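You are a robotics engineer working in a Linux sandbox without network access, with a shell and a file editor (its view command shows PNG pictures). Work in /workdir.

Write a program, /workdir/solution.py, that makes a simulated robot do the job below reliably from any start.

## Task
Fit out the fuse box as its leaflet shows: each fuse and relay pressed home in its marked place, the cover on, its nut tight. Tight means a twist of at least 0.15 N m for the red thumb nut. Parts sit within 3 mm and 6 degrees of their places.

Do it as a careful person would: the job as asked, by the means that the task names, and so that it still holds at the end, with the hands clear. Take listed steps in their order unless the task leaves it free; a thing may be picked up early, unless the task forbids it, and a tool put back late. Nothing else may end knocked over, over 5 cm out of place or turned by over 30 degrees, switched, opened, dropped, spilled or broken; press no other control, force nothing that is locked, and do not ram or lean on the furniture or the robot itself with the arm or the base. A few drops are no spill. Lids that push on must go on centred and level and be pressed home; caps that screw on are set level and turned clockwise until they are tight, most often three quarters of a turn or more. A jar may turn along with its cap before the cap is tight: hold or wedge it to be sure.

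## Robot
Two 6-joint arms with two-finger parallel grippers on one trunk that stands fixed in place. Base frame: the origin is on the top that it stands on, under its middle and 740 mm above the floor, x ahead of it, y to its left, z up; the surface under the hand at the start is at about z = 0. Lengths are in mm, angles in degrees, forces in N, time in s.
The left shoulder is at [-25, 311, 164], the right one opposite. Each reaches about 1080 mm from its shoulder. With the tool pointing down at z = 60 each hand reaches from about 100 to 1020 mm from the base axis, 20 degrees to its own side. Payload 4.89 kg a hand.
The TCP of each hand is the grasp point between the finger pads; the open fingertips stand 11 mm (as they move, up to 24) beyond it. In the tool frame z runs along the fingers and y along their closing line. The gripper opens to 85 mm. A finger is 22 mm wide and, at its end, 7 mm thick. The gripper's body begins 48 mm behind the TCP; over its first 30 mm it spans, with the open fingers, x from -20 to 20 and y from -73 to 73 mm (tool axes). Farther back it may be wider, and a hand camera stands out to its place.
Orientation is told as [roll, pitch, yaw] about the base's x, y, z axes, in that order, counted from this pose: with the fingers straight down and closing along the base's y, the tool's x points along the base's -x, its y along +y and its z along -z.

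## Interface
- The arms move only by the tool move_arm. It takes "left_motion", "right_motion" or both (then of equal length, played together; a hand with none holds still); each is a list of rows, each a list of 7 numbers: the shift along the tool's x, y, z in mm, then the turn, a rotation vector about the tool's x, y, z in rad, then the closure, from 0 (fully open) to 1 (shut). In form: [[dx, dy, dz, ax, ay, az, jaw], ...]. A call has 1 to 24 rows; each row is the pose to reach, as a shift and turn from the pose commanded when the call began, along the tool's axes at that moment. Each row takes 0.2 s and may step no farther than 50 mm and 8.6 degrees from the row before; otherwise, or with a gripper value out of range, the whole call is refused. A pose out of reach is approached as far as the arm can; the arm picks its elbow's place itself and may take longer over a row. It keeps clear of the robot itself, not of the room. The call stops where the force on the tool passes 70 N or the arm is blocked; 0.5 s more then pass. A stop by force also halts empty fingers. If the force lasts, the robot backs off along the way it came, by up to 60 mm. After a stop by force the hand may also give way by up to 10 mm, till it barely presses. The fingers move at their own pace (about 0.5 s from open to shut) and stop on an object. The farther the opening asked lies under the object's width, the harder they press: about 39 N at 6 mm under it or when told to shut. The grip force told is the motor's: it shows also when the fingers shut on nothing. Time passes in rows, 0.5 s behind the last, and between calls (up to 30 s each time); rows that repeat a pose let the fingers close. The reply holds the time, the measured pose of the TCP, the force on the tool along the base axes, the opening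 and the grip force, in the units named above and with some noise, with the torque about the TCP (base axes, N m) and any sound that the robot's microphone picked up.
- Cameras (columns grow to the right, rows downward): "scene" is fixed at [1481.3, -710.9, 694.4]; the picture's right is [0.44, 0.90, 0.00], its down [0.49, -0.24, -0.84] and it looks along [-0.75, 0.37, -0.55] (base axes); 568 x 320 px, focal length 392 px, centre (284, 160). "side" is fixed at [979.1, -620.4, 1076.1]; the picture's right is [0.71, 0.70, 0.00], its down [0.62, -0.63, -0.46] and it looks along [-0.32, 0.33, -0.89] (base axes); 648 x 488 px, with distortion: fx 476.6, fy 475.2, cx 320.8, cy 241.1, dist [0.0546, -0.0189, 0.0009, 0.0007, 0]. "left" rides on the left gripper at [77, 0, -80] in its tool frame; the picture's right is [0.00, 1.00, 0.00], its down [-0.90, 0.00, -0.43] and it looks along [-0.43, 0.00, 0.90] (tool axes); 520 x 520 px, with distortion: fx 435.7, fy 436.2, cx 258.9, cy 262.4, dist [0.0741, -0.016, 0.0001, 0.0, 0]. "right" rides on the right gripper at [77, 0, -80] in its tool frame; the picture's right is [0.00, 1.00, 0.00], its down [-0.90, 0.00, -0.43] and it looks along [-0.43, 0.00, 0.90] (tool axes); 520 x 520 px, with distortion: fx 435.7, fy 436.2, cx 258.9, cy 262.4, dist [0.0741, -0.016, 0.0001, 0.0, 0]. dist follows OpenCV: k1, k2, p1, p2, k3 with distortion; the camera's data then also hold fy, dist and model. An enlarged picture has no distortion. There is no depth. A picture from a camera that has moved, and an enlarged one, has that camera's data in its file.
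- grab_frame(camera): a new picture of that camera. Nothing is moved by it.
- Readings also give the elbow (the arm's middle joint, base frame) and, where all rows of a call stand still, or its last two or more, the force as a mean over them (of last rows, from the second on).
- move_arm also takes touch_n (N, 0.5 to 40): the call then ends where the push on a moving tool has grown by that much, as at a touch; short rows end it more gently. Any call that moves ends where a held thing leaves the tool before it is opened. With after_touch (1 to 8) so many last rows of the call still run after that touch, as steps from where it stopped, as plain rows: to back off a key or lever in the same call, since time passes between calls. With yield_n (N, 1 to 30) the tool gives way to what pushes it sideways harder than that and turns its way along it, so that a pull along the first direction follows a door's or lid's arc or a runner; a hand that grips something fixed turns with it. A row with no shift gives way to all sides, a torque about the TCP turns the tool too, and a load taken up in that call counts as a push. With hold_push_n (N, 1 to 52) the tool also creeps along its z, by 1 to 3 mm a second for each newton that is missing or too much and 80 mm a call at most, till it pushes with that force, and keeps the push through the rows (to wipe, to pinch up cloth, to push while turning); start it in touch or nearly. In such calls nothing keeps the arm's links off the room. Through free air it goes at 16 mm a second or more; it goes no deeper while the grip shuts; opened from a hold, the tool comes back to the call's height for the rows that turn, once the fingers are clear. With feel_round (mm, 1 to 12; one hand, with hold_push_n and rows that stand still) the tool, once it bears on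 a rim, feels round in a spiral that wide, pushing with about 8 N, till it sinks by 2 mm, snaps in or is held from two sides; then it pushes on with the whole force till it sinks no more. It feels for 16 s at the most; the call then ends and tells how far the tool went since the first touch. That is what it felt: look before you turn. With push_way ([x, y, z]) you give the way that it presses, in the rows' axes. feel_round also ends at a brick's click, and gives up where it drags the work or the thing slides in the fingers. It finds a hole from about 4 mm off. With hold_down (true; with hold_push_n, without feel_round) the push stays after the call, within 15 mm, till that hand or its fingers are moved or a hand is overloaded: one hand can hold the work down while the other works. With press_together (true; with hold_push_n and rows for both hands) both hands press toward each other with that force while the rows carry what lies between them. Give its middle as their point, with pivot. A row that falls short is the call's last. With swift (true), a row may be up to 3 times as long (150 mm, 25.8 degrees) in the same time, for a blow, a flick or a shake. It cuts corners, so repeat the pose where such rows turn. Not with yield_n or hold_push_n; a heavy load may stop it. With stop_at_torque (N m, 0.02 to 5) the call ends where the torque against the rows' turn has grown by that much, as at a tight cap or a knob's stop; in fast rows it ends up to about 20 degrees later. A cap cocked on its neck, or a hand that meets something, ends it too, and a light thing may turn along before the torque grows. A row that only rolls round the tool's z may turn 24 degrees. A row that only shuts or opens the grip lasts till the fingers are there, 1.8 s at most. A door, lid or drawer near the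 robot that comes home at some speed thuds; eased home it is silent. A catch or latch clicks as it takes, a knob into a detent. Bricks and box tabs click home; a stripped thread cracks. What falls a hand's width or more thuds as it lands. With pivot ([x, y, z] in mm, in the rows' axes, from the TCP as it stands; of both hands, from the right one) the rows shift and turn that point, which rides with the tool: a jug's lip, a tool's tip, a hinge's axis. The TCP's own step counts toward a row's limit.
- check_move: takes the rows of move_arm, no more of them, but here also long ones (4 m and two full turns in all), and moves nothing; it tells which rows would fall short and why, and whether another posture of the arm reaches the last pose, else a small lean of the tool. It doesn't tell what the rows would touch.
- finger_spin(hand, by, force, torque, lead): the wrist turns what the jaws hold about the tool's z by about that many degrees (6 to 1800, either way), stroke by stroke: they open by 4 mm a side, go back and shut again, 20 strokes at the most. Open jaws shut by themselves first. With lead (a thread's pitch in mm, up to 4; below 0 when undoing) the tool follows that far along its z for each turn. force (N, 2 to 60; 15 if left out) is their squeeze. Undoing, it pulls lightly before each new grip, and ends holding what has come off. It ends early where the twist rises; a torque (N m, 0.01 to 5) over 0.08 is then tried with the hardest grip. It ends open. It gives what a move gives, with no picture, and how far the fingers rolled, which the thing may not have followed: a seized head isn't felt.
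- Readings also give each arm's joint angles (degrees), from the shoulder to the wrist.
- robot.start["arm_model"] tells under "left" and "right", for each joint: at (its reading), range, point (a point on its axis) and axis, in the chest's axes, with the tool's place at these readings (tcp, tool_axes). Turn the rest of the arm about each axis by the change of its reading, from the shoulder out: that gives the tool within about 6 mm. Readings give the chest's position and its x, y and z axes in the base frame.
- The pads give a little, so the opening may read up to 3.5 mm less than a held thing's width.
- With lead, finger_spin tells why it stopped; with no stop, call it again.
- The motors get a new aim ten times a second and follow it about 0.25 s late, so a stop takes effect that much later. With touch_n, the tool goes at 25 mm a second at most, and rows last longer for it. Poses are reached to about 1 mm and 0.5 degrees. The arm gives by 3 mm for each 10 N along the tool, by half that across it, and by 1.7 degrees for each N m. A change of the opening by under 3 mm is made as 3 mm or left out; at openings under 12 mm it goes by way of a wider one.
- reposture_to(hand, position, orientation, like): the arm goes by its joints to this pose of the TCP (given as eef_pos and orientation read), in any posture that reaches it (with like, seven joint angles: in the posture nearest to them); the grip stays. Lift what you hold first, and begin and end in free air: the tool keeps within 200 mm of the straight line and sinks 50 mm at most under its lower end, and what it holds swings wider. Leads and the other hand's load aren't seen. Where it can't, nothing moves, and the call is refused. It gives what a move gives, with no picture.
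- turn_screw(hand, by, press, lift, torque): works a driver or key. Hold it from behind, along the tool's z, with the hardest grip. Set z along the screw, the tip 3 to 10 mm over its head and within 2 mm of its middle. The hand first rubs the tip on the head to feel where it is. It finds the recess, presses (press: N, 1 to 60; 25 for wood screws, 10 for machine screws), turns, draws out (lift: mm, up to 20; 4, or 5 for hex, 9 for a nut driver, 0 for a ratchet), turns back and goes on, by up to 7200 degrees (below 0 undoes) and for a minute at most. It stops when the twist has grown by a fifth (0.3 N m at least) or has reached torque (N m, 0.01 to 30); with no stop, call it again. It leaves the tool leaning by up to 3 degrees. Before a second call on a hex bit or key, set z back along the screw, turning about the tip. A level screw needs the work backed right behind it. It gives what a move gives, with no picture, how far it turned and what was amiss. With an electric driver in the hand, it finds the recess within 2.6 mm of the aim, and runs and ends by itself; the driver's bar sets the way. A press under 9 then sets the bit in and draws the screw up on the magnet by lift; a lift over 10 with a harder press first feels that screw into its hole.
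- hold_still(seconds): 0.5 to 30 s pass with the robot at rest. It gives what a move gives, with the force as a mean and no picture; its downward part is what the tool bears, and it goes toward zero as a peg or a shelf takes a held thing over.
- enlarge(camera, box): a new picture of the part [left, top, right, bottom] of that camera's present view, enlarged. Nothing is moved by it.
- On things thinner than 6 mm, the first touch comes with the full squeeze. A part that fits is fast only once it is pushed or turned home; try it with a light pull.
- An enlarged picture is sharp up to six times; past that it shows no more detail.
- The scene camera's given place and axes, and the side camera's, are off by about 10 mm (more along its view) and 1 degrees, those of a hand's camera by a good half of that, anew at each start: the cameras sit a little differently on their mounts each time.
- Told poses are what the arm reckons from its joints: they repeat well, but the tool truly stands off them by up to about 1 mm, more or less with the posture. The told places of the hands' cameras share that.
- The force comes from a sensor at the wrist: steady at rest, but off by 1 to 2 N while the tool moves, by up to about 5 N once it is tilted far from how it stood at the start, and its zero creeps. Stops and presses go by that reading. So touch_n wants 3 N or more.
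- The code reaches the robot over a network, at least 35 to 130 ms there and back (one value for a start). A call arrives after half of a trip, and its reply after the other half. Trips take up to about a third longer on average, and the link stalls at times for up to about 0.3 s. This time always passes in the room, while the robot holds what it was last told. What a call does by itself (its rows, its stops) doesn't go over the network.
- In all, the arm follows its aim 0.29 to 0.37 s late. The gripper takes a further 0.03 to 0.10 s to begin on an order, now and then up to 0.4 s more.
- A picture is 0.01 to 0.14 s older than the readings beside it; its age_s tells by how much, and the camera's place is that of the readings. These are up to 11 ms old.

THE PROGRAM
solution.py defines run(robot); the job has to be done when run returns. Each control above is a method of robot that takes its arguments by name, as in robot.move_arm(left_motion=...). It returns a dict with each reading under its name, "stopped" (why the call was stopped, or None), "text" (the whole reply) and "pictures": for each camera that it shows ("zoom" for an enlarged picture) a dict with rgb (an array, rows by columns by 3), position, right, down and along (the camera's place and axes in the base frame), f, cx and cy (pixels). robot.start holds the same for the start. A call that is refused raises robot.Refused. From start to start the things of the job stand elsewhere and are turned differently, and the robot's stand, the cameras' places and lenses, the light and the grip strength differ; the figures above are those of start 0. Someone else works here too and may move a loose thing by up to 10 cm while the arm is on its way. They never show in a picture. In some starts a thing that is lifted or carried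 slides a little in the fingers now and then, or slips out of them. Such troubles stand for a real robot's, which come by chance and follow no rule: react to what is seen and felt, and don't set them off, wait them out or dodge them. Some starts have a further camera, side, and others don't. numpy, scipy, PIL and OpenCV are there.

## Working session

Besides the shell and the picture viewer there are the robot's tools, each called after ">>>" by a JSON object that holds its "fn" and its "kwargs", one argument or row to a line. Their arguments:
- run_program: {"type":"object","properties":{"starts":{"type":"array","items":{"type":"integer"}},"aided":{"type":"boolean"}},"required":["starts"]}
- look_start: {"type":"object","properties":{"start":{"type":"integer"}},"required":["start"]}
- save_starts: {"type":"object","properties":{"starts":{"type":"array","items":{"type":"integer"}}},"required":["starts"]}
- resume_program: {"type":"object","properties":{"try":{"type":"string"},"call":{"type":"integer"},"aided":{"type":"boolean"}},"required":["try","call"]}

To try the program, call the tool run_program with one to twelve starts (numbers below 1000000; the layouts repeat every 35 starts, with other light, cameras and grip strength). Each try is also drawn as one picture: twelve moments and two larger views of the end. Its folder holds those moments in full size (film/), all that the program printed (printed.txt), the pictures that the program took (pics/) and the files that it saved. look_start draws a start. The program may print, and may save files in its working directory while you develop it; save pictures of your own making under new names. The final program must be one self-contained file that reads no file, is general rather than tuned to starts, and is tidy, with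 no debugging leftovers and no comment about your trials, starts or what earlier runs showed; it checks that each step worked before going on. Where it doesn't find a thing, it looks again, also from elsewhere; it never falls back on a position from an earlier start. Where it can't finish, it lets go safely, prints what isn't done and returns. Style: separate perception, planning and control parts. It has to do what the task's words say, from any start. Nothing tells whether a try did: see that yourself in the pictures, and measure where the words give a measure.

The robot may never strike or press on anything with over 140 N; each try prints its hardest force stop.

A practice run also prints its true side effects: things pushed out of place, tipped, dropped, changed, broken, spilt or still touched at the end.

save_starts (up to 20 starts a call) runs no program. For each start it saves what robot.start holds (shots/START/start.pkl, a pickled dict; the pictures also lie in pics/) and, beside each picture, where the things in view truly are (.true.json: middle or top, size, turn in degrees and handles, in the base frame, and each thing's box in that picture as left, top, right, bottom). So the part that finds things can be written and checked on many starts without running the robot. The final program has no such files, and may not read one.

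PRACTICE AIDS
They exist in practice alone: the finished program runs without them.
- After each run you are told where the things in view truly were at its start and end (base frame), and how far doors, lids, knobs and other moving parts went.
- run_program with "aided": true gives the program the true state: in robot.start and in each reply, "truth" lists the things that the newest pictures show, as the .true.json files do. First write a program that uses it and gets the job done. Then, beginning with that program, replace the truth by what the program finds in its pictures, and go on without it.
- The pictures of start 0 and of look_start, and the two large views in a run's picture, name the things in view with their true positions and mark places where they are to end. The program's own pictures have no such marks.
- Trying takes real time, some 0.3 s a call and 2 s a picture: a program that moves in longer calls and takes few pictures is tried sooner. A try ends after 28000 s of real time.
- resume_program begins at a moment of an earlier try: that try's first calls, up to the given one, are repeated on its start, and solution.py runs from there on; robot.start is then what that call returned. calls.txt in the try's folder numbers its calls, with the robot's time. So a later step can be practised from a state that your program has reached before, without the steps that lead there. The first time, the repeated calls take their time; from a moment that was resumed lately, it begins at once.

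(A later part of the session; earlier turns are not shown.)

```bash
cd /workdir && cat src/a_geometry.py src/b_shapes.py src/c_camera.py
```

```text
"""Fits out a fuse box: six fuses, two relays, the cover and its thumb nut.

The right arm does the work and its hand camera does the looking. Parts that
lie flat are stood up on the wooden stand, taken again from above and pressed
home. Every step starts from a fresh look, so a part that was moved, slid or
dropped is simply dealt with where it is now.

Sections: geometry, shapes, perception, planning, control, the job.
Lengths are in mm, angles in degrees, and poses are 4 x 4 matrices.
"""
import itertools
from collections import namedtuple

import cv2
import numpy as np
from numpy.linalg import inv, norm
from scipy.optimize import least_squares
from scipy.spatial import cKDTree
from scipy.spatial.transform import Rotation

# ======================================================================
# Geometry
# ======================================================================

X, Y, Z = np.eye(3)
DOWNWARD = np.diag([-1.0, 1.0, -1.0])     # the tool's axes at roll = pitch = yaw = 0


def unit(vector):
    return vector / norm(vector, axis=-1, keepdims=True)


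def turn(axis, angle=1.0):
    """Rotation matrix for `angle` degrees about `axis`."""
    return Rotation.from_rotvec(np.radians(angle) * np.asarray(axis, float)).as_matrix()


def pose(place=(0, 0, 0), axes=np.eye(3)):
    """One pose, or a stack of poses from stacks of places and axes."""
    place, axes = np.asarray(place, float), np.asarray(axes, float)
    result = np.zeros(np.broadcast_shapes(place.shape[:-1], axes.shape[:-2]) + (4, 4))
    result[..., :3, :3], result[..., :3, 3], result[..., 3, 3] = axes, place, 1
    return result


def flat_pose(x, y, yaw, z=0.0):
    return pose((x, y, z), turn(Z, yaw))


def tool_pose(place, roll_pitch_yaw):
    return pose(place, Rotation.from_euler("xyz", roll_pitch_yaw, degrees=True).as_matrix() @ DOWNWARD)


def raised(frame, height):
    return pose(height * Z) @ frame


def apply(frames, points):
    """Points (n, 3) carried by one pose or by a stack of poses."""
    return points @ np.swapaxes(frames[..., :3, :3], -1, -2) + frames[..., None, :3, 3]


def yaw_of(frame):
    return np.degrees(np.arctan2(frame[1, 0], frame[0, 0]))


def angle_between(a, b):
    return np.degrees(np.arccos(np.clip(np.sum(a * b, axis=-1), -1, 1)))


def difference(first, second):
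    """Distance and angle between two poses."""
    rotation = Rotation.from_matrix(first[:3, :3].T @ second[:3, :3])
    return norm(first[:3, 3] - second[:3, 3]), np.degrees(rotation.magnitude())


def lattice(*axes):
    """All combinations of the given values, one to a row."""
    return np.stack(np.meshgrid(*axes, indexing="ij"), -1).reshape(-1, len(axes)).astype(float)


def spread(low, high, step):
    """Evenly spaced values from low to high, at most `step` apart."""
    return np.linspace(low, high, int(np.ceil((high - low) / step - 1e-9)) + 1)
# ======================================================================
# Shapes: what is known about the things of the job and about the hand
# ======================================================================

Solid = namedtuple("Solid", "frame half stuff round")


def box(x, y, z, stuff=None):
    """A box given by its three ranges."""
    ranges = np.array([x, y, z], float)
    return Solid(pose(ranges.mean(1)), np.ptp(ranges, axis=1) / 2, stuff, False)


def drum(radius, z, stuff=None, x=0.0):
    """An upright cylinder."""
    return box((x - radius, x + radius), (-radius, radius), z, stuff)._replace(round=True)


def around(middle, size):
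    return middle - size / 2, middle + size / 2


def cells(half, step):
    """Middles of the equal cells, at most `step` long, that fill -half..half."""
    count = max(1, int(np.ceil(2 * half / step)))
    return (np.arange(count) + 0.5) * 2 * half / count - half


def surface_samples(solid, step):
    """Rim samples (point and the two faces' normals) and face samples (point, normal) of a solid."""
    rims, faces = [], []
    if solid.round:
        for angle in cells(np.pi, step / solid.half[0]):
            out = np.array([np.cos(angle), np.sin(angle), 0])
            faces.append((0.99 * solid.half * out, out))
            for end in (Z, -Z):
                rims.append((solid.half * (out + end), out, end))
                faces.append((solid.half * (0.75 * out + end), end))
    else:
        for axis, first, second in ((X, Y, Z), (Y, Z, X), (Z, X, Y)):
            for a, b in itertools.product((first, -first), (second, -second)):
                if solid.half @ axis > 1.5:
                    rims += [(solid.half * (a + b) + s * axis, a, b) for s in cells(solid.half @ axis, step)]
            if min(solid.half @ first, solid.half @ second) > 1.5:
                faces += [(solid.half * normal + s * first + t * second, normal) for normal in (axis, -axis)
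                          for s in cells(solid.half @ first, 1.5 * step) for t in cells(solid.half @ second, 1.5 * step)]
    placed = [np.array(samples) @ solid.frame[:3, :3].T for samples in (rims, faces)]
    for samples in placed:
        samples[:, 0] += solid.frame[:3, 3]
    return placed


class Shape:
    """A rigid thing made of solids, its body first. Solids of a named stuff are looked for in pictures."""

    def __init__(self, solids, step):
        self.solids, self.body = solids, solids[0]
        self.stuffs = list(dict.fromkeys(solid.stuff for solid in solids if solid.stuff))
        rims, faces, rim_stuff, face_stuff = [], [], [], []
        for solid in solids:
            if solid.stuff:
                for samples, store, stuffs in zip(surface_samples(solid, step), (rims, faces), (rim_stuff, face_stuff)):
                    others = Solids([other for other in solids if other is not solid])
                    samples = samples[others.distance(samples[:, 0] + 0.3 * samples[:, 1:].sum(1)) > 0]
                    store.append(samples)
                    stuffs += [self.stuffs.index(solid.stuff)] * len(samples)
        self.rims, self.faces = np.concatenate(rims).astype(np.float32), np.concatenate(faces).astype(np.float32)
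        self.rim_stuff, self.face_stuff = np.array(rim_stuff), np.array(face_stuff)
        self.middle = self.body.frame[:3, 3]

    def at(self, frame):
        return carried(frame, self.solids)

    def middle_at(self, frame):
        return apply(frame, self.middle[None])[..., 0, :]


def carried(frame, solids):
    return [solid._replace(frame=frame @ solid.frame) for solid in solids]


class Solids:
    """Solids standing in the room, for questions of distance, sight and support."""

    def __init__(self, solids):
        solids = list(solids) or [box((0, 1), (0, 1), (-1e5, 1 - 1e5))]
        self.inverse = inv(np.array([solid.frame for solid in solids]))
        self.half = np.array([solid.half for solid in solids])[:, None]
        self.round = np.array([solid.round for solid in solids])

    def distance(self, points):
        """Signed distance of each point to the nearest solid."""
        local = apply(self.inverse, points.reshape(-1, 3))
        beyond = abs(local) - self.half
        beyond[self.round, :, 0] = norm(local[self.round, :, :2], axis=-1) - self.half[self.round, :, 0]
        beyond[self.round, :, 1] = -np.inf
        outside = np.sqrt(np.square(np.maximum(beyond, 0)).sum(-1))
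        return (outside + np.minimum(beyond.max(-1), 0)).min(0).reshape(points.shape[:-1])

    def first_hit(self, starts, ends, shrink=0.0):
        """Share of the way from start to end at which a solid is first met; 1 where none is."""
        start = apply(self.inverse, np.atleast_2d(starts))
        way = apply(self.inverse, ends) - start
        way[way == 0] = 1e-9
        half = np.maximum(self.half * np.where(self.round[:, None, None], (0.8, 0.8, 1), 1) - shrink, 0.05)
        low, high = (-half - start) / way, (half - start) / way
        entry, leave = np.minimum(low, high).max(-1), np.maximum(low, high).min(-1)
        return np.where((entry < leave) & (leave > 0) & (entry < 1), np.maximum(entry, 0), 1.0).min(0)

    def height(self, places):
        """Height of the highest solid over each place on the table."""
        feet = np.c_[places[:, :2], np.zeros(len(places))]
        return 400 * (1 - self.first_hit(feet + 400 * Z, feet))


def fuse_shape(colour):
    blades = [box(around(0, 1.6), around(y, 8), (-11.5, 0), "neutral") for y in (-8, 8)]
    return Shape([box(around(0, 9.2), around(0, 29), (0, 22), colour)] + blades, 4.0)


def relay_shape(colour):
    blades = [box(around(x, 1.2), around(y, 6.3), (-10.5, 0), "neutral") for x in (-8.5, 8.5) for y in (-8, 8)]
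    return Shape([box(around(0, 27.8), around(0, 27.8), (0, 26), colour)] + blades, 4.0)


def easel_shape():
    """A leaflet: a base plate, a board that leans back from its front edge, and the struts behind."""
    board = box(around(0, 420), (0, 306), (-3, 0), "neutral")
    board = board._replace(frame=pose((0, -96.5, 0), turn(X, 60)) @ board.frame)
    struts = [box(around(0, 300), (-20, 96), (1, 90)), box(around(0, 300), (10, 75), (90, 180))]
    return Shape([box(around(0, 420), around(0, 193), (0, 1), "neutral"), board] + struts, 20.0)


DECK_TOP, SHOULDER_TOP, STUD_TOP, STAND_TOP = 34.0, 15.0, 93.0, 18.0
FUSE_X, FUSE_Y = 27.0 * (np.arange(6) - 2.5), -24.0
RELAY_X, RELAY_Y = (-40.0, 40.0), 22.0
BLADE_LENGTH = 12.0

BLOCK = Shape([box(around(0, 176), around(0, 88), (SHOULDER_TOP, DECK_TOP), "neutral"),
               box(around(0, 200), (-65, 55), (4, SHOULDER_TOP), "neutral"),
               box(around(0, 250), around(0, 150), (0, 4), "neutral"),
               box(around(0, 192), (-64, -46), (SHOULDER_TOP, SHOULDER_TOP + 0.2), "pale"),
               drum(3, (DECK_TOP, STUD_TOP))]
              + [drum(radius, (4, top), x=x) for x in (-114, 114) for radius, top in ((8, 22), (3, 32))], 10.0)
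STAND = Shape([box(around(0, 110), around(0, 244), (0, STAND_TOP), "wood")], 10.0)
COVER = Shape([drum(18, (55, 67), "dark"), box(around(0, 184), around(0, 96), (0, 55), "tinted")], 7.0)
NUT = Shape([drum(13.7, (2, 15), "red"), drum(8, (0, 2))], 3.5)
EASEL = easel_shape()
TABLE = box((-500, 2000), (-1500, 1500), (-100, 0))

Pattern = namedtuple("Pattern", "points length width direction")
BLOCK_SLOTS = Pattern(np.array([(x, FUSE_Y + dy, DECK_TOP) for x in FUSE_X for dy in (-8, 8)]
                               + [(x + dx, RELAY_Y + dy, DECK_TOP) for x in RELAY_X
                                  for dx in (-8.5, 8.5) for dy in (-8, 8)]), 9.2, 2.4, 90.0)
STAND_SLOTS = Pattern(lattice([26.5], [-100, -60, -20, 20, 60, 100], [STAND_TOP]), 27.0, 3.8, 0.0)
STAND_POCKETS = lattice([-28], [-45, 45], [STAND_TOP])

# A part's frame: z from the blades' roots to the head, y along the width of the blades.
# Its seat is that frame when it is home, in the block's frame.
Part = namedtuple("Part", "name kind shape seat")
FUSES = [Part(f"{name} fuse", "fuse", fuse_shape("pale" if name == "white" else name), pose((x, FUSE_Y, DECK_TOP)))
         for name, x in zip(("yellow", "green", "orange", "red", "blue", "white"), FUSE_X)]
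RELAYS = [Part(f"{name} relay", "relay", relay_shape(stuff), pose((x, RELAY_Y, DECK_TOP)))
          for name, stuff, x in zip(("black", "grey"), ("dark", "pale"), RELAY_X)]
LID = Part("cover", "cover", COVER, pose((0, 0, SHOULDER_TOP)))
THUMB_NUT = Part("thumb nut", "nut", NUT, pose((0, 0, STUD_TOP)))
PARTS = FUSES + RELAYS + [LID, THUMB_NUT]        # in the leaflet's order

# The ways in which each kind of part can rest on a flat top: its axes, and the height of its origin.
LYING, ON_EDGE, ON_HEAD = turn(Y, -90), turn(X, 90), turn(X, 180)
RESTS = {"fuse": [(turn(Y, -88.5), 4.4), (ON_EDGE, 14.5), (ON_HEAD, 22.0)],
         "relay": [(LYING, 14.0), (ON_EDGE, 14.0), (ON_HEAD, 26.0), (np.eye(3), 11.0)],
         "cover": [(np.eye(3), 0.0)],
         "nut": [(np.eye(3), 0.0), (ON_EDGE, 13.7)]}

FULL_GAP = 85.3
CAMERA_PLACE, CAMERA_AXIS = np.array([77.0, 0, -80]), np.array([-0.43, 0, 0.903])     # in the tool's frame
# The edges of one pad that this camera sees while the hand is wide open, by their ends in the tool's frame.
PAD_EDGES = np.array([[(-12.7, 43.0, -22.0), (-12.7, 43.0, 4.0)], [(-8.7, 41.7, 7.8), (5.3, 41.7, 7.8)],
                      [(9.3, 44.5, -22.0), (9.3, 44.5, 5.0)], [(9.3, 49.8, -22.0), (9.3, 49.8, 5.0)],
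                      [(9.3, 43.7, 7.6), (9.3, 48.2, 7.6)], [(9.3, 44.7, -30.0), (9.3, 48.2, -30.0)]])


def fingertip(gap):
    """How far the fingertips stand beyond the TCP."""
    return float(np.interp(gap, [0, 13, 30, 43, 60, 85], [23.2, 23.5, 22.7, 21.3, 18.2, 10.5]))


def finger_solids(gap):
    """The fingers and their links in the tool's frame, as far as the hand camera can see them."""
    tip, solids = fingertip(gap), []
    for side in (-1, 1):
        for depth, width, near, far in ((7.5, 22, 0, 38), (10, 22, 4, 38), (12.2, 22, 8, 45), (31, 27, 42, 60)):
            solids.append(box(around(0, width), sorted(side * (gap / 2 + np.array([0, depth]))), (tip - far, tip - near)))
    return solids
# ======================================================================
# Perception: pictures, slot patterns and the camera's calibration
# ======================================================================


class Camera:
    """What is learnt about the hand camera during a run."""

    def __init__(self):
        self.error = np.zeros(6)      # its true place on the mount: shift, then turn
        self.white = np.ones(3)       # its reading of a neutral grey

    @staticmethod
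    def correction(error):
        return pose(error[:3], turn(error[3:]))


class View:
    """One picture of the hand camera, free of distortion."""

    def __init__(self, picture, tool, gap, camera, load=()):
        self.tool, self.camera = tool, camera
        self.hand = carried(tool, finger_solids(gap) + list(load))
        self.focal = np.array([picture["f"], picture.get("fy", picture["f"])], float)
        self.centre = np.array([picture["cx"], picture["cy"]], float) - 0.5
        self.rgb = np.ascontiguousarray(picture["rgb"])
        self.size = np.array(self.rgb.shape[1::-1])
        self.filled = np.ones(self.rgb.shape[:2], bool)
        if picture.get("dist") is not None:
            matrix = np.array([[self.focal[0], 0, self.centre[0]], [0, self.focal[1], self.centre[1]], [0, 0, 1]])
            u, v = cv2.initUndistortRectifyMap(matrix, np.array(picture["dist"], float), None, matrix,
                                               self.rgb.shape[1::-1], cv2.CV_32FC1)
            self.rgb = cv2.remap(self.rgb, u, v, cv2.INTER_LINEAR, borderMode=cv2.BORDER_REPLICATE)
            self.filled = (u >= 0) & (v >= 0) & (u <= self.size[0] - 1) & (v <= self.size[1] - 1)
        axes = Rotation.from_matrix(np.array([picture[key] for key in ("right", "down", "along")], float).T)
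        self.told = pose(picture["position"], axes.as_matrix())
        self.cache = {}

    def pose(self, error=None):
        return self.told @ Camera.correction(self.camera.error if error is None else error)

    def project(self, points, error=None):
        frame = self.pose(error)
        local = (points - frame[:3, 3]) @ frame[:3, :3]
        return local[..., :2] / np.maximum(local[..., 2:], 1.0) * self.focal + self.centre

    def on_level(self, pixels, height):
        """Where the rays through the pixels meet the level plane at that height."""
        frame = self.pose()
        rays = np.c_[(pixels - self.centre) / self.focal, np.ones(len(pixels))] @ frame[:3, :3].T
        return frame[:3, 3] + rays * (height - frame[2, 3]) / np.minimum(rays[:, 2:], -0.05)

    def scale(self, point=None):
        """Pixels per mm at a point, or at the table in the middle of the picture."""
        if point is None:
            point = self.on_level(self.size[None] / 2, 0.0)[0]
        frame = self.pose()
        return self.focal[0] / max((point - frame[:3, 3]) @ frame[:3, 2], 50.0)


def slot_marks(view, pattern):
    """Dark marks shaped like the pattern's slots: pixels, places on its level, directions."""
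    grey = cv2.cvtColor(view.rgb, cv2.COLOR_RGB2GRAY).astype(np.float32)
    scale = view.scale()
    grey = cv2.GaussianBlur(grey, (0, 0), max(0.6, 0.25 * scale))
    reach = 2 * int(1.3 * pattern.width * scale + 2) + 1
    ground = cv2.morphologyEx(grey, cv2.MORPH_CLOSE, cv2.getStructuringElement(cv2.MORPH_ELLIPSE, (reach, reach)))
    dark = (ground - grey) / (ground + 4)
    count, labels, stats, _ = cv2.connectedComponentsWithStats((dark > 0.24).astype(np.uint8))
    marks = []
    for index in range(1, count):
        left, top, width, height, area = stats[index]
        if area < 8 or min(left, top, view.size[0] - left - width, view.size[1] - top - height) < 3:
            continue
        window = np.s_[top:top + height, left:left + width]
        rows, columns = np.nonzero(labels[window] == index)
        weights = dark[window][rows, columns] - 0.2
        pixels = np.c_[columns + left, rows + top].astype(float)
        places = view.on_level(pixels, pattern.points[0, 2])[:, :2]
        variances, axes = np.linalg.eigh(np.cov(places.T, aweights=weights))
        across, along = np.sqrt(12 * np.maximum(variances, 0))
        if 0.5 < along / pattern.length < 1.3 and across < min(2 * pattern.width, 0.65 * along):
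            marks.append([*np.average(pixels, 0, weights), *np.average(places, 0, weights),
                          np.degrees(np.arctan2(axes[1, 1], axes[0, 1]))])
    marks = np.array(marks).reshape(-1, 5)
    return marks[:, :2], marks[:, 2:4], marks[:, 4]


def align(model, seen):
    """The flat pose and the scale that best lay the model's points on the seen ones."""
    a, b = model[:, :2] @ (1, 1j), seen @ (1, 1j)
    factor = np.vdot(a - a.mean(), b - b.mean()) / norm(a - a.mean()) ** 2
    shift = b.mean() - factor * a.mean()
    return flat_pose(shift.real, shift.imag, np.angle(factor, deg=True)), abs(factor)


Match = namedtuple("Match", "view frame points pixels")


def match_pattern(view, pattern, near=None):
    """The best laying of a slot pattern on a picture (close to `near`, if given), or None."""
    pixels, places, directions = slot_marks(view, pattern)
    best = None
    for yaw in np.arange(0, 360, 2.0) if near is None else yaw_of(near) + np.array([0, -2, 2, -4, 4]):
        fitting = np.flatnonzero(abs((directions - yaw - pattern.direction + 90) % 180 - 90) < 18)
        if len(fitting) < 3:
            continue
        origins = (places[fitting, None] - apply(flat_pose(0, 0, yaw), pattern.points)[:, :2]).reshape(-1, 2)
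        tree = cKDTree(origins)
        votes = tree.query_ball_point(origins, 5.0, return_length=True)
        if near is not None:
            votes[norm(origins - near[:2, 3], axis=1) > 9] = 0
        if votes.max() >= (3 if best is None else len(best[0]) + 1):
            marks, slots = np.divmod(tree.query_ball_point(origins[votes.argmax()], 5.0), len(pattern.points))
            best = fitting[marks], slots
    if best is None or len(set(best[1])) < 3:
        return None
    marks, slots = best
    for limit in (3.5, 2.5, 1.5):
        frame, scale = align(pattern.points[slots], places[marks])
        misses, nearest = cKDTree(places).query(apply(frame, pattern.points * scale)[:, :2])
        slots = np.flatnonzero(misses < limit)
        marks = nearest[slots]
        if len(slots) < 3 or abs(scale - 1) > 0.1:
            return None
    return Match(view, frame, pattern.points[slots], pixels[marks])


def matches_near(views, pattern, frame, least):
    matches = [match_pattern(view, pattern, frame) for view in views]
    return [match for match in matches if match and len(match.points) >= least]


def calibrate(camera, matches, pads=None):
    """Fits the camera's mounting error to a pattern seen from several sides, and to the pads; gives the pattern's pose."""
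    def miss(match, frame, error):
        return (match.view.project(apply(frame, match.points), error) - match.pixels).ravel()

    def misses(values):
        error, frame = values[:6], flat_pose(*values[6:])
        return np.concatenate([error[:3] / 30, error[3:] / 3, values[9:] / 2, miss(pads, pads.frame, error) if pads else []]
                              + [miss(match, frame, error) / match.view.scale() for match in matches])

    first = max(matches, key=lambda match: len(match.points)).frame
    start = np.r_[camera.error, first[:2, 3], yaw_of(first), 0]
    values = least_squares(misses, start, loss="soft_l1", f_scale=0.3, x_scale="jac").x
    camera.error = values[:6]
    return flat_pose(*values[6:9])
```

```bash
cd /workdir && cat src/d_fitting.py src/f_bench.py
```

```text
# ======================================================================
# Perception: fitting shapes to pictures
# ======================================================================

# Shares of red, green and blue in the things' colours under white light, and how much gloss can wash each one out.
HUES = {"yellow": ((0.50, 0.42, 0.08), 0.45), "orange": ((0.58, 0.32, 0.10), 0.35), "red": ((0.66, 0.18, 0.16), 0.45),
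        "green": ((0.19, 0.55, 0.26), 0.5), "blue": ((0.16, 0.29, 0.55), 0.5), "grey": ((0.335, 0.335, 0.33), 0),
        "wood": ((0.415, 0.342, 0.243), 0), "floor": ((0.51, 0.30, 0.19), 0)}


def ramp(values, zero, one):
    return np.clip((values - zero) / (one - zero), 0, 1)


def cached(function):
    """Keeps what is worked out from a picture with that picture."""
    def lookup(view, *arguments):
        key = (function.__name__,) + arguments
        if key not in view.cache:
            view.cache[key] = function(view, *arguments)
        return view.cache[key]
    return lookup


@cached
def balanced(view):
    """The picture in units of the block's grey."""
    return cv2.GaussianBlur((view.rgb / view.camera.white).astype(np.float32), (0, 0), 0.7) + 0.04


@cached
def hue_shares(view):
    """For each hue, the share that it has in each pixel. Overexposed channels count as brighter than they read."""
    colours = balanced(view) * (1 + 0.1 * ramp(np.float32(view.rgb), 246, 255))
    tints, fits = colours / colours.sum(-1, keepdims=True) - 1 / 3, []
    for hue, gloss in HUES.values():
        full = np.float32(hue) - 1 / 3
        strength = np.clip(tints @ full / (full @ full), 1 - gloss, 1 + gloss / 4)
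        fits.append(np.exp(-np.square(tints - strength[..., None] * full).sum(-1) / (2 * 0.032 ** 2)))
    return dict(zip(HUES, np.array(fits) / (np.sum(fits, axis=0) + 1e-8)))


@cached
def likeness(view, stuff):
    """How much each pixel looks like that stuff, from 0 to 1."""
    colours, shares = balanced(view), hue_shares(view)
    light = colours.mean(-1)
    warmth = (colours[..., 0] - colours[..., 2]) / (3 * light)
    plain = shares["grey"] + shares["wood"]
    if stuff == "tinted":
        return plain * ramp(warmth, 0.15, 0.09)
    if stuff == "wood":
        redness = (colours[..., 0] - colours[..., 1]) / np.maximum(colours[..., 1] - colours[..., 2], 0.01)
        return (plain + shares["floor"]) * ramp(warmth, 0.06, 0.1) * ramp(redness, 1.3, 1.0) * ramp(light, 0.4, 0.6)
    if stuff in shares:
        return shares[stuff] * ramp(light, 0.2, 0.45)
    if stuff == "dark":
        return plain * ramp(warmth, 0.19, 0.11) * ramp(light, 0.95, 0.7)
    return plain * ramp(warmth, 0.12, 0.05) * (ramp(light, 0.75, 1.1) if stuff == "pale" else 1)


@cached
def unhidden(view):
    """1 where the picture shows the room, 0 where it shows the fingers, their load or nothing."""
    mask = view.filled.astype(np.uint8)
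    for solid in view.hand:
        corners = apply(solid.frame, lattice(*[(-half - 1, half + 1) for half in solid.half]))
        cv2.fillConvexPoly(mask, cv2.convexHull(np.int32(np.clip(view.project(corners), -9999, 9999))), 0)
    return mask.astype(np.float32)


@cached
def layers(view, stuffs, blur):
    """Two images to probe: tones that step at edges; the stuffs' likeness, the visible area and the roughness."""
    red, green, blue = np.log(balanced(view)).transpose(2, 0, 1)
    gain = 5.0 if "tinted" in stuffs else 1.5
    tones = np.dstack([(red + green + blue) / 3, gain * (red - blue), gain * (green - (red + blue) / 2)])
    tones = cv2.GaussianBlur(np.float32(tones), (0, 0), blur)
    slope = 2 * blur * np.hypot(*norm(np.gradient(tones, axis=(0, 1)), axis=-1))
    marks = np.dstack([likeness(view, stuffs[0]), likeness(view, stuffs[-1]), unhidden(view), slope / (slope + 0.15)])
    return tones, cv2.GaussianBlur(np.float32(marks), (0, 0), blur)


def probe(image, pixels):
    return cv2.remap(image, np.float32(pixels), None, cv2.INTER_LINEAR, borderValue=0)


Sighting = namedtuple("Sighting", "frame rating")


class Fit:
    """Rates poses of a shape by how well its faces and edges agree with some pictures."""

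    def __init__(self, shape, views, others=()):
        self.shape, self.views, self.others = shape, views, list(others)
        self.in_sight = [(1, 1)] * len(views)

    def note_hidden(self, frame):
        """Leaves out the samples that other solids hide while the shape is near this pose."""
        own = [solid for solid in self.shape.at(frame) if solid.stuff not in ("tinted", None)]
        solids = Solids(self.others + own)
        self.in_sight = [[solids.first_hit(view.pose()[:3, 3], apply(frame, samples[:, 0]), 0.7) >= 1
                          for samples in (self.shape.rims, self.shape.faces)] for view in self.views]

    def rate(self, frames, reach):
        """A rating up to about 2.5 for each pose; edges are felt over `reach` mm."""
        if len(frames) > 1000:
            return np.concatenate([self.rate(frames[at:at + 1000], reach) for at in range(0, len(frames), 1000)])
        sums = sum(self.tally(frames, reach, view, *sight) for view, sight in zip(self.views, self.in_sight))
        body, second, rough, outside, edges = sums[0::2] / (sums[1::2] + 3)
        return np.sqrt(body) * (0.3 + 2.0 * edges) + 0.4 * second - 0.7 * outside - 0.6 * rough

    def tally(self, frames, reach, view, rim_sight, face_sight):
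        shape, eye = self.shape, view.pose()
        local = np.float32(inv(eye) @ frames)
        eyes = np.float32(apply(inv(frames), eye[None, :3, 3])[:, 0])
        span = max(1.0, reach * view.scale(shape.middle_at(frames[0])))
        tones, marks = layers(view, tuple(shape.stuffs), 2 ** round(np.log2(0.5 * span)))

        def pixels(points):
            spots = apply(local, points)
            return spots[..., :2] / np.maximum(spots[..., 2:], 1) * np.float32(view.focal) + np.float32(view.centre)

        def facing(points, normals):
            return np.float32(eyes @ normals.T > np.sum(points * normals, -1))

        points, normals = shape.faces.transpose(1, 0, 2)
        seen = probe(marks, pixels(points))
        upward = np.maximum(frames[:, 2, :3] @ normals.T, 0)
        weights = facing(points, normals) * face_sight * seen[..., 2] * (0.25 + 0.75 * upward)
        terms = [(seen[..., index], weights * (shape.face_stuff == index)) for index in (0, 1)]
        terms.append((seen[..., 3], terms[0][1]))

        points, first, second = shape.rims.transpose(1, 0, 2)
        middles = pixels(points)
        along = pixels(points + np.cross(first, second)) - middles
        across = along[..., ::-1] * np.float32((-span, span)) / (norm(along, axis=-1, keepdims=True) + 1e-6)
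        first_seen, second_seen = facing(points, first), facing(points, second)
        outline = first_seen - second_seen
        across *= np.where(outline == 0, np.float32(1), outline)[..., None]
        beyond = probe(marks, middles + across)
        step = norm(probe(tones, middles + across) - probe(tones, middles - across), axis=-1)
        weights = rim_sight * (beyond[..., 2] > 0.9)
        terms.append((np.where(shape.rim_stuff == 0, beyond[..., 0], beyond[..., 1]), weights * abs(outline)))
        terms.append((step / (step + 0.3), weights * (abs(outline) + 0.5 * first_seen * second_seen)))
        return np.array([total for values, weights in terms for total in ((values * weights).sum(1), weights.sum(1))])

    def refine(self, frame, freedoms, reach, finest):
        """The best pose near `frame`. Each freedom is a shift and a turn, of a likely size."""
        random = np.random.default_rng(0)
        count = len(freedoms)
        pivot = self.shape.middle_at(frame)

        def moved(amounts):
            steps = amounts @ freedoms
            return pose(pivot + steps[..., :3], turn(steps[..., 3:])) @ pose(-pivot) @ frame

        mean, scatter = np.zeros(count), np.eye(count)
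        for number, width in enumerate(np.geomspace(reach, finest, 5 + count)):
            if number % 3 == 0:
                self.note_hidden(moved(mean))
            trials = random.multivariate_normal(mean, scatter, 30 * count + 10)
            best = trials[np.argsort(-self.rate(moved(trials), width))[:3 * count + 3]]
            mean = best.mean(0)
            scatter = 0.3 * scatter + 0.7 * np.cov(best.T).reshape(count, count) + np.eye(count) * (0.1 * width / reach) ** 2
        return Sighting(moved(mean), float(self.rate(moved(mean)[None], finest)[0]))


class AssemblyFit(Fit):
    """Rates poses of the block together with the parts that are home in it."""

    def __init__(self, parts, views, others=()):
        super().__init__(BLOCK, views, others)
        self.members = [(Fit(BLOCK, views), pose())] + [(Fit(part.shape, views), part.seat) for part in parts]

    def note_hidden(self, frame):
        for fit, seat in self.members:
            fit.others = self.others + [solid for other, place in self.members if other is not fit
                                        for solid in other.shape.at(frame @ place) if solid.stuff != "tinted"]
            fit.note_hidden(frame @ seat)

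    def ratings(self, frames, reach):
        return np.array([fit.rate(frames @ seat, reach) for fit, seat in self.members])

    def rate(self, frames, reach):
        return self.ratings(frames, reach).mean(0)


def sliding(shift, angle):
    """The freedoms of a thing on a level top."""
    return np.diag([shift, shift, 0, 0, 0, angle])[[0, 1, 5]]


def floating(shift, angle):
    return np.diag([shift] * 3 + [angle] * 3)
# ======================================================================
# Perception: what is known about the bench
# ======================================================================


class Bench:
    """Where everything is believed to be."""

    def __init__(self):
        self.fixtures = {}            # the poses of the "block" and the "stand"
        self.scenery = []             # solids of things that have no part in the job
        self.outline = None           # of the table's top
        self.places = {}              # poses of the parts that lie about, by name
        self.seated = []              # parts that are home

    def loose_solids(self, without=None):
        return [solid for part in PARTS if part is not without and part.name in self.places
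                for solid in part.shape.at(self.places[part.name])]

    def block_solids(self, without=None):
        block = self.fixtures["block"]
        return BLOCK.at(block) + [solid for part in self.seated if part is not without
                                  for solid in part.shape.at(block @ part.seat) if solid.stuff != "neutral"]

    def solids(self, without=None):
        """Everything that is in the way, but for one part."""
        stand = STAND.at(self.fixtures["stand"]) if "stand" in self.fixtures else []
        block = self.block_solids(without) if "block" in self.fixtures else []
        return [TABLE] + self.scenery + stand + block + self.loose_solids(without)
```

```bash
cd /workdir && cat src/e_finding.py
```

```text
# ======================================================================
# Perception: finding the things
# ======================================================================


def learn_white(camera, matches):
    """Takes the bare deck beside the block's slots as the camera's neutral grey."""
    spots = lattice([-20, -12, 12, 20], [-4, 10, 20, 30], [DECK_TOP])
    readings = [probe(match.view.rgb, match.view.project(apply(match.frame, spots))[None])[0] for match in matches]
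    readings = np.concatenate(readings).astype(float)
    camera.white = np.median(readings[readings.min(1) > 0], axis=0)


def locate_pattern(matches):
    """The flat pose of a slot pattern that was matched in one or more pictures."""
    model = np.concatenate([match.points for match in matches])
    seen = np.concatenate([match.view.on_level(match.pixels, match.points[0, 2]) for match in matches])[:, :2]
    yaw = yaw_of(align(model, seen)[0])
    return flat_pose(*(seen - apply(flat_pose(0, 0, yaw), model)[:, :2]).mean(0), yaw)


def match_pads(views):
    """Finds the open hand's pads, whose edges stay put in all the pictures."""
    edges = np.mean([layers(view, ("neutral",), 0.5)[1][..., 3] for view in views], axis=0)
    points = np.linspace(PAD_EDGES[:, 0], PAD_EDGES[:, 1], 10).reshape(-1, 3)
    points = np.r_[points, points * (1, -1, 1)]
    view, shift = views[0], np.zeros(3)
    for blur, step in ((2.5, 1.0), (1.2, 0.4), (0.5, 0.12)):
        shifts = shift + step * lattice(*[np.arange(-5, 6)] * 3)
        pixels = view.project(apply(view.tool, points + shifts[:, None]))
        inside = np.all(abs(pixels - view.size / 2) < view.size / 2 - 6, axis=-1)
        best = np.argmax(np.sum(probe(cv2.GaussianBlur(edges, (0, 0), blur), pixels) * inside, axis=1) / inside.sum(1))
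        shift = shifts[best]
    return Match(view, view.tool, points[::6], pixels[best, ::6])


def find_block(views, camera):
    """Finds the block by its slots, and with them the camera's mounting error and its grey."""
    matches = [match for match in (match_pattern(view, BLOCK_SLOTS) for view in views)
               if match and len(match.points) >= 14]
    if len(matches) < 2:
        return None
    frame = calibrate(camera, matches)
    matches = matches_near(views, BLOCK_SLOTS, frame, 8)
    if len(matches) < 3:
        return None
    learn_white(camera, matches)
    calibrate(camera, matches)
    return calibrate(camera, matches, match_pads(views))


def refind_block(views, frame, seated):
    """Finds the block, with the parts that are home in it, in the wider surroundings of its last pose; None if it isn't there."""
    steps = lattice(np.arange(-120, 121, 12), np.arange(-120, 121, 12), [0], np.arange(-30, 31, 10))
    frames = pose(frame[:3, 3] + steps[:, :3], turn(steps[:, 3:] * Z) @ frame[:3, :3])
    likely = frames[np.argsort(-Fit(BLOCK, views).rate(frames, 8.0))[:3]]
    outline, whole = Fit(BLOCK, views), AssemblyFit(seated, views)
    rough = [outline.refine(trial, sliding(5, 4), 6.0, 1.5).frame for trial in likely] + [frame]
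    best = max((whole.refine(trial, sliding(1.5, 0.8), 2.0, 0.6) for trial in rough), key=lambda sighting: sighting.rating)
    matches = matches_near(views, free_slots(seated), best.frame, 6)
    if matches:
        return locate_pattern(matches)
    return best.frame if seated and best.rating > 0.3 else None


def free_slots(seated):
    """The pattern of the block's slots that no part covers."""
    covering = Solids(part.shape.at(part.seat)[0] for part in seated)
    return BLOCK_SLOTS._replace(points=BLOCK_SLOTS.points[covering.distance(BLOCK_SLOTS.points) > 1])


def slots_in_sight(view, pattern, frame, solids):
    """How many of a pattern's slots a picture should show plainly."""
    points, eye = apply(frame, pattern.points), view.pose()[:3, 3]
    ends = pattern.length / 2 * frame[:3, :3] @ turn(Z, pattern.direction) @ X
    plain = unit(eye - points)[:, 2] > 0.55
    for spots in (points - 1.3 * ends, points + 1.3 * ends):
        plain &= look_up(view, unhidden(view), spots)[1] & (Solids(solids).first_hit(eye, spots + Z) >= 1)
    return plain.sum()


def look_up(view, image, points):
    """An image's values at any number of points, and whether the fingers leave those in sight."""
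    pixels = view.project(points)[None]
    pieces = [pixels[:, at:at + 30000] for at in range(0, len(points), 30000)]
    values, sight = (np.hstack([probe(layer, piece) for piece in pieces])[0] for layer in (image, unhidden(view)))
    return values, sight > 0.9


def find_stand(views):
    """Finds the stand by its row of slots; its two pockets tell which way round and how far along."""
    def pocket_darkness(frame):
        depths = []
        for pocket in STAND_POCKETS:
            spots = apply(frame, pocket + np.array([[0, 0, 0], [22, 0, 0], [-20, 0, 0], [0, 24, 0], [0, -24, 0]]))
            looks = [look_up(view, balanced(view)[..., 0], spots) for view in views]
            seen = [1 - values[0] / np.median(values[1:]) for values, sight in looks if sight.all()]
            depths.append(np.clip(np.median(seen), 0, 0.35) if seen else 0)
        return sum(depths)

    matches = [match for match in (match_pattern(view, STAND_SLOTS) for view in views) if match]
    if not matches:
        return None
    row = max(matches, key=lambda match: len(match.points)).frame
    flipped = row @ flat_pose(2 * STAND_SLOTS.points[0, 0], 0, 180)
    frame = max((way @ flat_pose(0, shift, 0) for way in (row, flipped) for shift in (0, -40, 40)), key=pocket_darkness)
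    matches = matches_near(views, STAND_SLOTS, frame, 3)
    return locate_pattern(matches) if matches and pocket_darkness(frame) > 0.2 else None


def intrusion(shape, frame, solids):
    """How deep the shape's body would reach into other solids or the table."""
    points = apply(frame, shape.faces[shape.face_stuff == 0, 0])
    return -min(solids.distance(points).min(), points[:, 2].min())


class TableMap:
    """A plan of the table: where bare wood was seen, and where only other things were."""
    STEP = 4.0

    def __init__(self, views, region):
        self.views, self.corner = views, np.array(region[0], float)
        xs, ys = (np.arange(low, high, self.STEP) for low, high in zip(*region))
        self.places, self.size = lattice(xs, ys, [0]), (len(xs), len(ys))
        looks = [look_up(view, likeness(view, "wood"), self.places) for view in views]
        self.wood, self.sight = np.array([values > 0.5 for values, _ in looks]), np.array([sight for _, sight in looks])
        self.bare = self.opened((self.wood & self.sight).sum(0) > 0.45 * self.sight.sum(0), 2)

    def opened(self, mask, width):
        return cv2.morphologyEx(np.uint8(mask).reshape(self.size), cv2.MORPH_OPEN, np.ones((width, width))).ravel() > 0

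    def patches(self, mask, least_area):
        count, labels = cv2.connectedComponents(np.uint8(mask).reshape(self.size))
        patches = [np.float32(self.places[labels.ravel() == index, :2]) for index in range(1, count)]
        return [patch for patch in patches if len(patch) * self.STEP ** 2 > least_area]

    def outline(self):
        return cv2.convexHull(np.concatenate(self.patches(self.opened(self.bare, 7), 6000)))

    def easels(self, known, reader):
        """The leaflets: rectangles that show no wood, with wood along their visible edges. They face their reader."""
        free = self.bare | (Solids(known).distance(self.places) < 0)
        paper = [np.prod(look_up(view, likeness(view, "neutral"), self.places), axis=0) > 0.5 for view in self.views]
        covered = np.any(paper, axis=0) & ~free & (depth_within(self.outline(), self.places) > 0)
        half = EASEL.body.half[:2]
        inner = lattice(cells(half[0], 30), cells(half[1], 30), [0])
        rim, _, _ = np.array([sample for sample in surface_samples(EASEL.body, 20)[0] if sample[0, 2] > 0.5]).transpose(1, 0, 2)
        outward = np.c_[np.trunc(rim[:, :2] / (half - 1)), np.zeros(len(rim))]

        def rate(trials, reach):
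            frames = np.float32(pose(trials * (1, 1, 0), turn(trials[:, 2:] * Z)))

            def values(mask, points):
                cell = (apply(frames, np.float32(points))[..., :2] - np.float32(self.corner)) / self.STEP
                return probe(np.float32(mask).reshape(self.size), cell[..., ::-1])
            return (np.sum(values(covered, rim - reach * outward) * values(self.bare, rim + reach * outward), axis=1)
                    - values(free, inner).sum(1))

        found, (low, high) = [], (self.places.min(0), self.places.max(0))
        coarse = lattice(np.arange(low[0], high[0], 20), np.arange(low[1], high[1] + 150, 20), np.arange(0, 180, 10))
        while len(found) < 3:
            ratings = np.concatenate([rate(part, 16) for part in np.array_split(coarse, 20)])
            options = []
            for trial in coarse[np.argsort(-ratings)[:6]]:
                for reach in (10, 6, 4):
                    trials = trial + lattice(*[np.arange(-3, 4)] * 3) * reach * (0.6, 0.6, 0.15)
                    rated = rate(trials, reach)
                    trial = trials[rated > rated.max() - 0.3].mean(0)
                options.append((rated.max(), *trial))
            rating, *trial = max(options)
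            if rating < 7:
                break
            ways = [flat_pose(*trial) @ flat_pose(0, 0, way) for way in (0, 180)]
            found.append(max(ways, key=lambda way: (way[:3, 3] - reader) @ way[:3, 1]))
            footprint = Solids(EASEL.at(found[-1])[:1]).distance(self.places) < 1
            free, covered = free | footprint, covered & ~footprint
        return found

    def clutter(self, known):
        """A box round each large thing on the table that is not among the known solids."""
        solids, strange = Solids(known), np.zeros(len(self.places), bool)
        open_table = (depth_within(self.outline(), self.places) > 10) & ~self.bare
        for view, sight in zip(self.views, self.sight):
            sight = sight & open_table & (look_up(view, view.rgb[..., 1], self.places)[0] < 245)
            strange[sight] |= solids.first_hit(view.pose()[:3, 3], self.places[sight], -6.0) >= 1
        boxes = [cv2.minAreaRect(patch) for patch in self.patches(self.opened(strange, 5), 2500)]
        return [Solid(flat_pose(*middle, yaw, 30), np.array([*size, 60]) / 2, None, False) for middle, size, yaw in boxes]


def depth_within(outline, places):
    """How far inside a convex outline each place is."""
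    corners = outline[:, 0]
    inward = unit(np.roll(corners, -1, axis=0) - corners)[:, ::-1] * (-1, 1)
    return np.min(places[:, :2] @ inward.T - np.sum(corners * inward, axis=1), axis=1)


def likely_spots(part, views, supports, region, count):
    """Places in a region where the pictures show a patch of the part's colour."""
    xs, ys = (np.arange(low, high, 4.0) for low, high in zip(*region))
    places = lattice(xs, ys, [0])
    levels = supports.height(places)
    places[:, 2] = levels + {"fuse": 9, "relay": 26, "nut": 14, "cover": 65}[part.kind]
    values, sight = np.array([look_up(view, likeness(view, part.shape.body.stuff), places) for view in views]).swapaxes(0, 1)
    shown = np.float32((values * sight).sum(0) / (sight.sum(0) + 0.3)).reshape(len(xs), len(ys))
    patches = cv2.blur(shown, (5, 5)) - 0.8 * cv2.blur(shown, (15, 15))
    peaks = np.flatnonzero((patches == cv2.dilate(patches, np.ones((7, 7)))).ravel() & (patches.ravel() > 0.1) & (levels < 85))
    return places[peaks[np.argsort(-patches.ravel()[peaks])[:count]]]


def resting_poses(part, place, levels):
    """Poses in which the part could rest with its body over `place`, in one group for each way of resting."""
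    for level in levels:
        sunk = [(np.eye(3), 0.0)] if part.kind in ("fuse", "relay") and level in (STAND_TOP, DECK_TOP) else []
        for axes, height in RESTS[part.kind] + sunk:
            rest = pose((*-(axes @ part.shape.middle)[:2], level + height), axes)
            upright = abs(axes[2, 2]) > 0.9
            yaws = [0] if upright and part.kind == "nut" else np.arange(0, 180 if upright else 360, 15)
            trials = lattice(place[0] + np.array([-6, -2, 2, 6]), place[1] + np.array([-6, -2, 2, 6]), [0], yaws)
            yield pose(trials[:, :3], turn(trials[:, 3:] * Z)) @ rest


def best_views(views, point, count, blockers):
    """The views that show a point largest."""
    def size(view):
        pixel = view.project(point[None])
        clear = blockers.first_hit(view.pose()[:3, 3], point[None] + 8 * Z, 1.0)[0] >= 1
        inside = np.all(abs(pixel - view.size / 2) < view.size / 2 - 12 * view.scale(point))
        return view.scale(point) * clear * inside * probe(unhidden(view), pixel[None])[0, 0]
    sizes = np.array([size(view) for view in views])
    return [views[index] for index in np.argsort(-sizes)[:count] if sizes[index] > 0]


def fit_part(part, views, place, others):
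    """The part's best pose near a place, whichever way it rests there."""
    solids = Solids(others)
    views = best_views(views, place, 4, solids)
    if not views:
        return None
    ring = place + lattice([-9, 0, 9], [-9, 0, 9], [0])
    levels = {level for level in np.round(solids.height(ring)) if level < 85}
    fit = Fit(part.shape, views[:3], others)
    rough = []
    for frames in resting_poses(part, place, levels):
        ratings = fit.rate(frames, 3.0)
        if intrusion(part.shape, frames[ratings.argmax()], solids) < 6:
            rough.append(Sighting(frames[ratings.argmax()], ratings.max()))
    rough.sort(key=lambda sighting: -sighting.rating)
    fit = Fit(part.shape, views, others)
    fine = [fit.refine(frame, sliding(2.5, 7), 2.5, 0.8) for frame, rating in rough[:3]
            if rating > max(0.3, rough[0].rating - 0.3)]
    if not fine:
        return None
    level = max(fine, key=lambda sighting: sighting.rating)
    if len(views) < 2 or part.kind == "cover":
        return level
    tilted = fit.refine(level.frame, floating(2.0, 7), 2.0, 0.8)
    best = tilted if tilted.rating > level.rating + 0.08 else level
    return best if intrusion(part.shape, best.frame, solids) < 3 else None


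def find_parts(parts, views, bench, region):
    """Sightings of the parts in a region, by name. A thing counts as the part that it looks most like."""
    others = bench.solids()[1:]
    supports, candidates = Solids(others), []
    for part in parts:
        for place in likely_spots(part, views, supports, region, 5):
            sighting = fit_part(part, views, place, others) if depth_within(bench.outline, place[None])[0] > -12 else None
            if sighting and sighting.rating > least_rating(part):
                candidates.append((part, sighting))
    found, taken = {}, []
    for part, sighting in sorted(candidates, key=lambda candidate: -candidate[1].rating):
        if part.name not in found and intrusion(part.shape, sighting.frame, Solids(taken)) < 3:
            found[part.name] = sighting
            taken += part.shape.at(sighting.frame)
    return found


def least_rating(part):
    return 0.5 if part.shape.body.stuff == "dark" else 0.75


def refit_part(part, frame, view, others):
    """The pose of a resting part in a close picture, starting from where it was thought to be."""
    fit = Fit(part.shape, [view], others)
    upright = abs(frame[2, 2]) > 0.9
    angle = {"nut": 0 if upright else 6, "cover": 1.5}.get(part.kind, 5)
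    return fit.refine(frame, sliding(2.0, angle), 2.5, 0.6)
```

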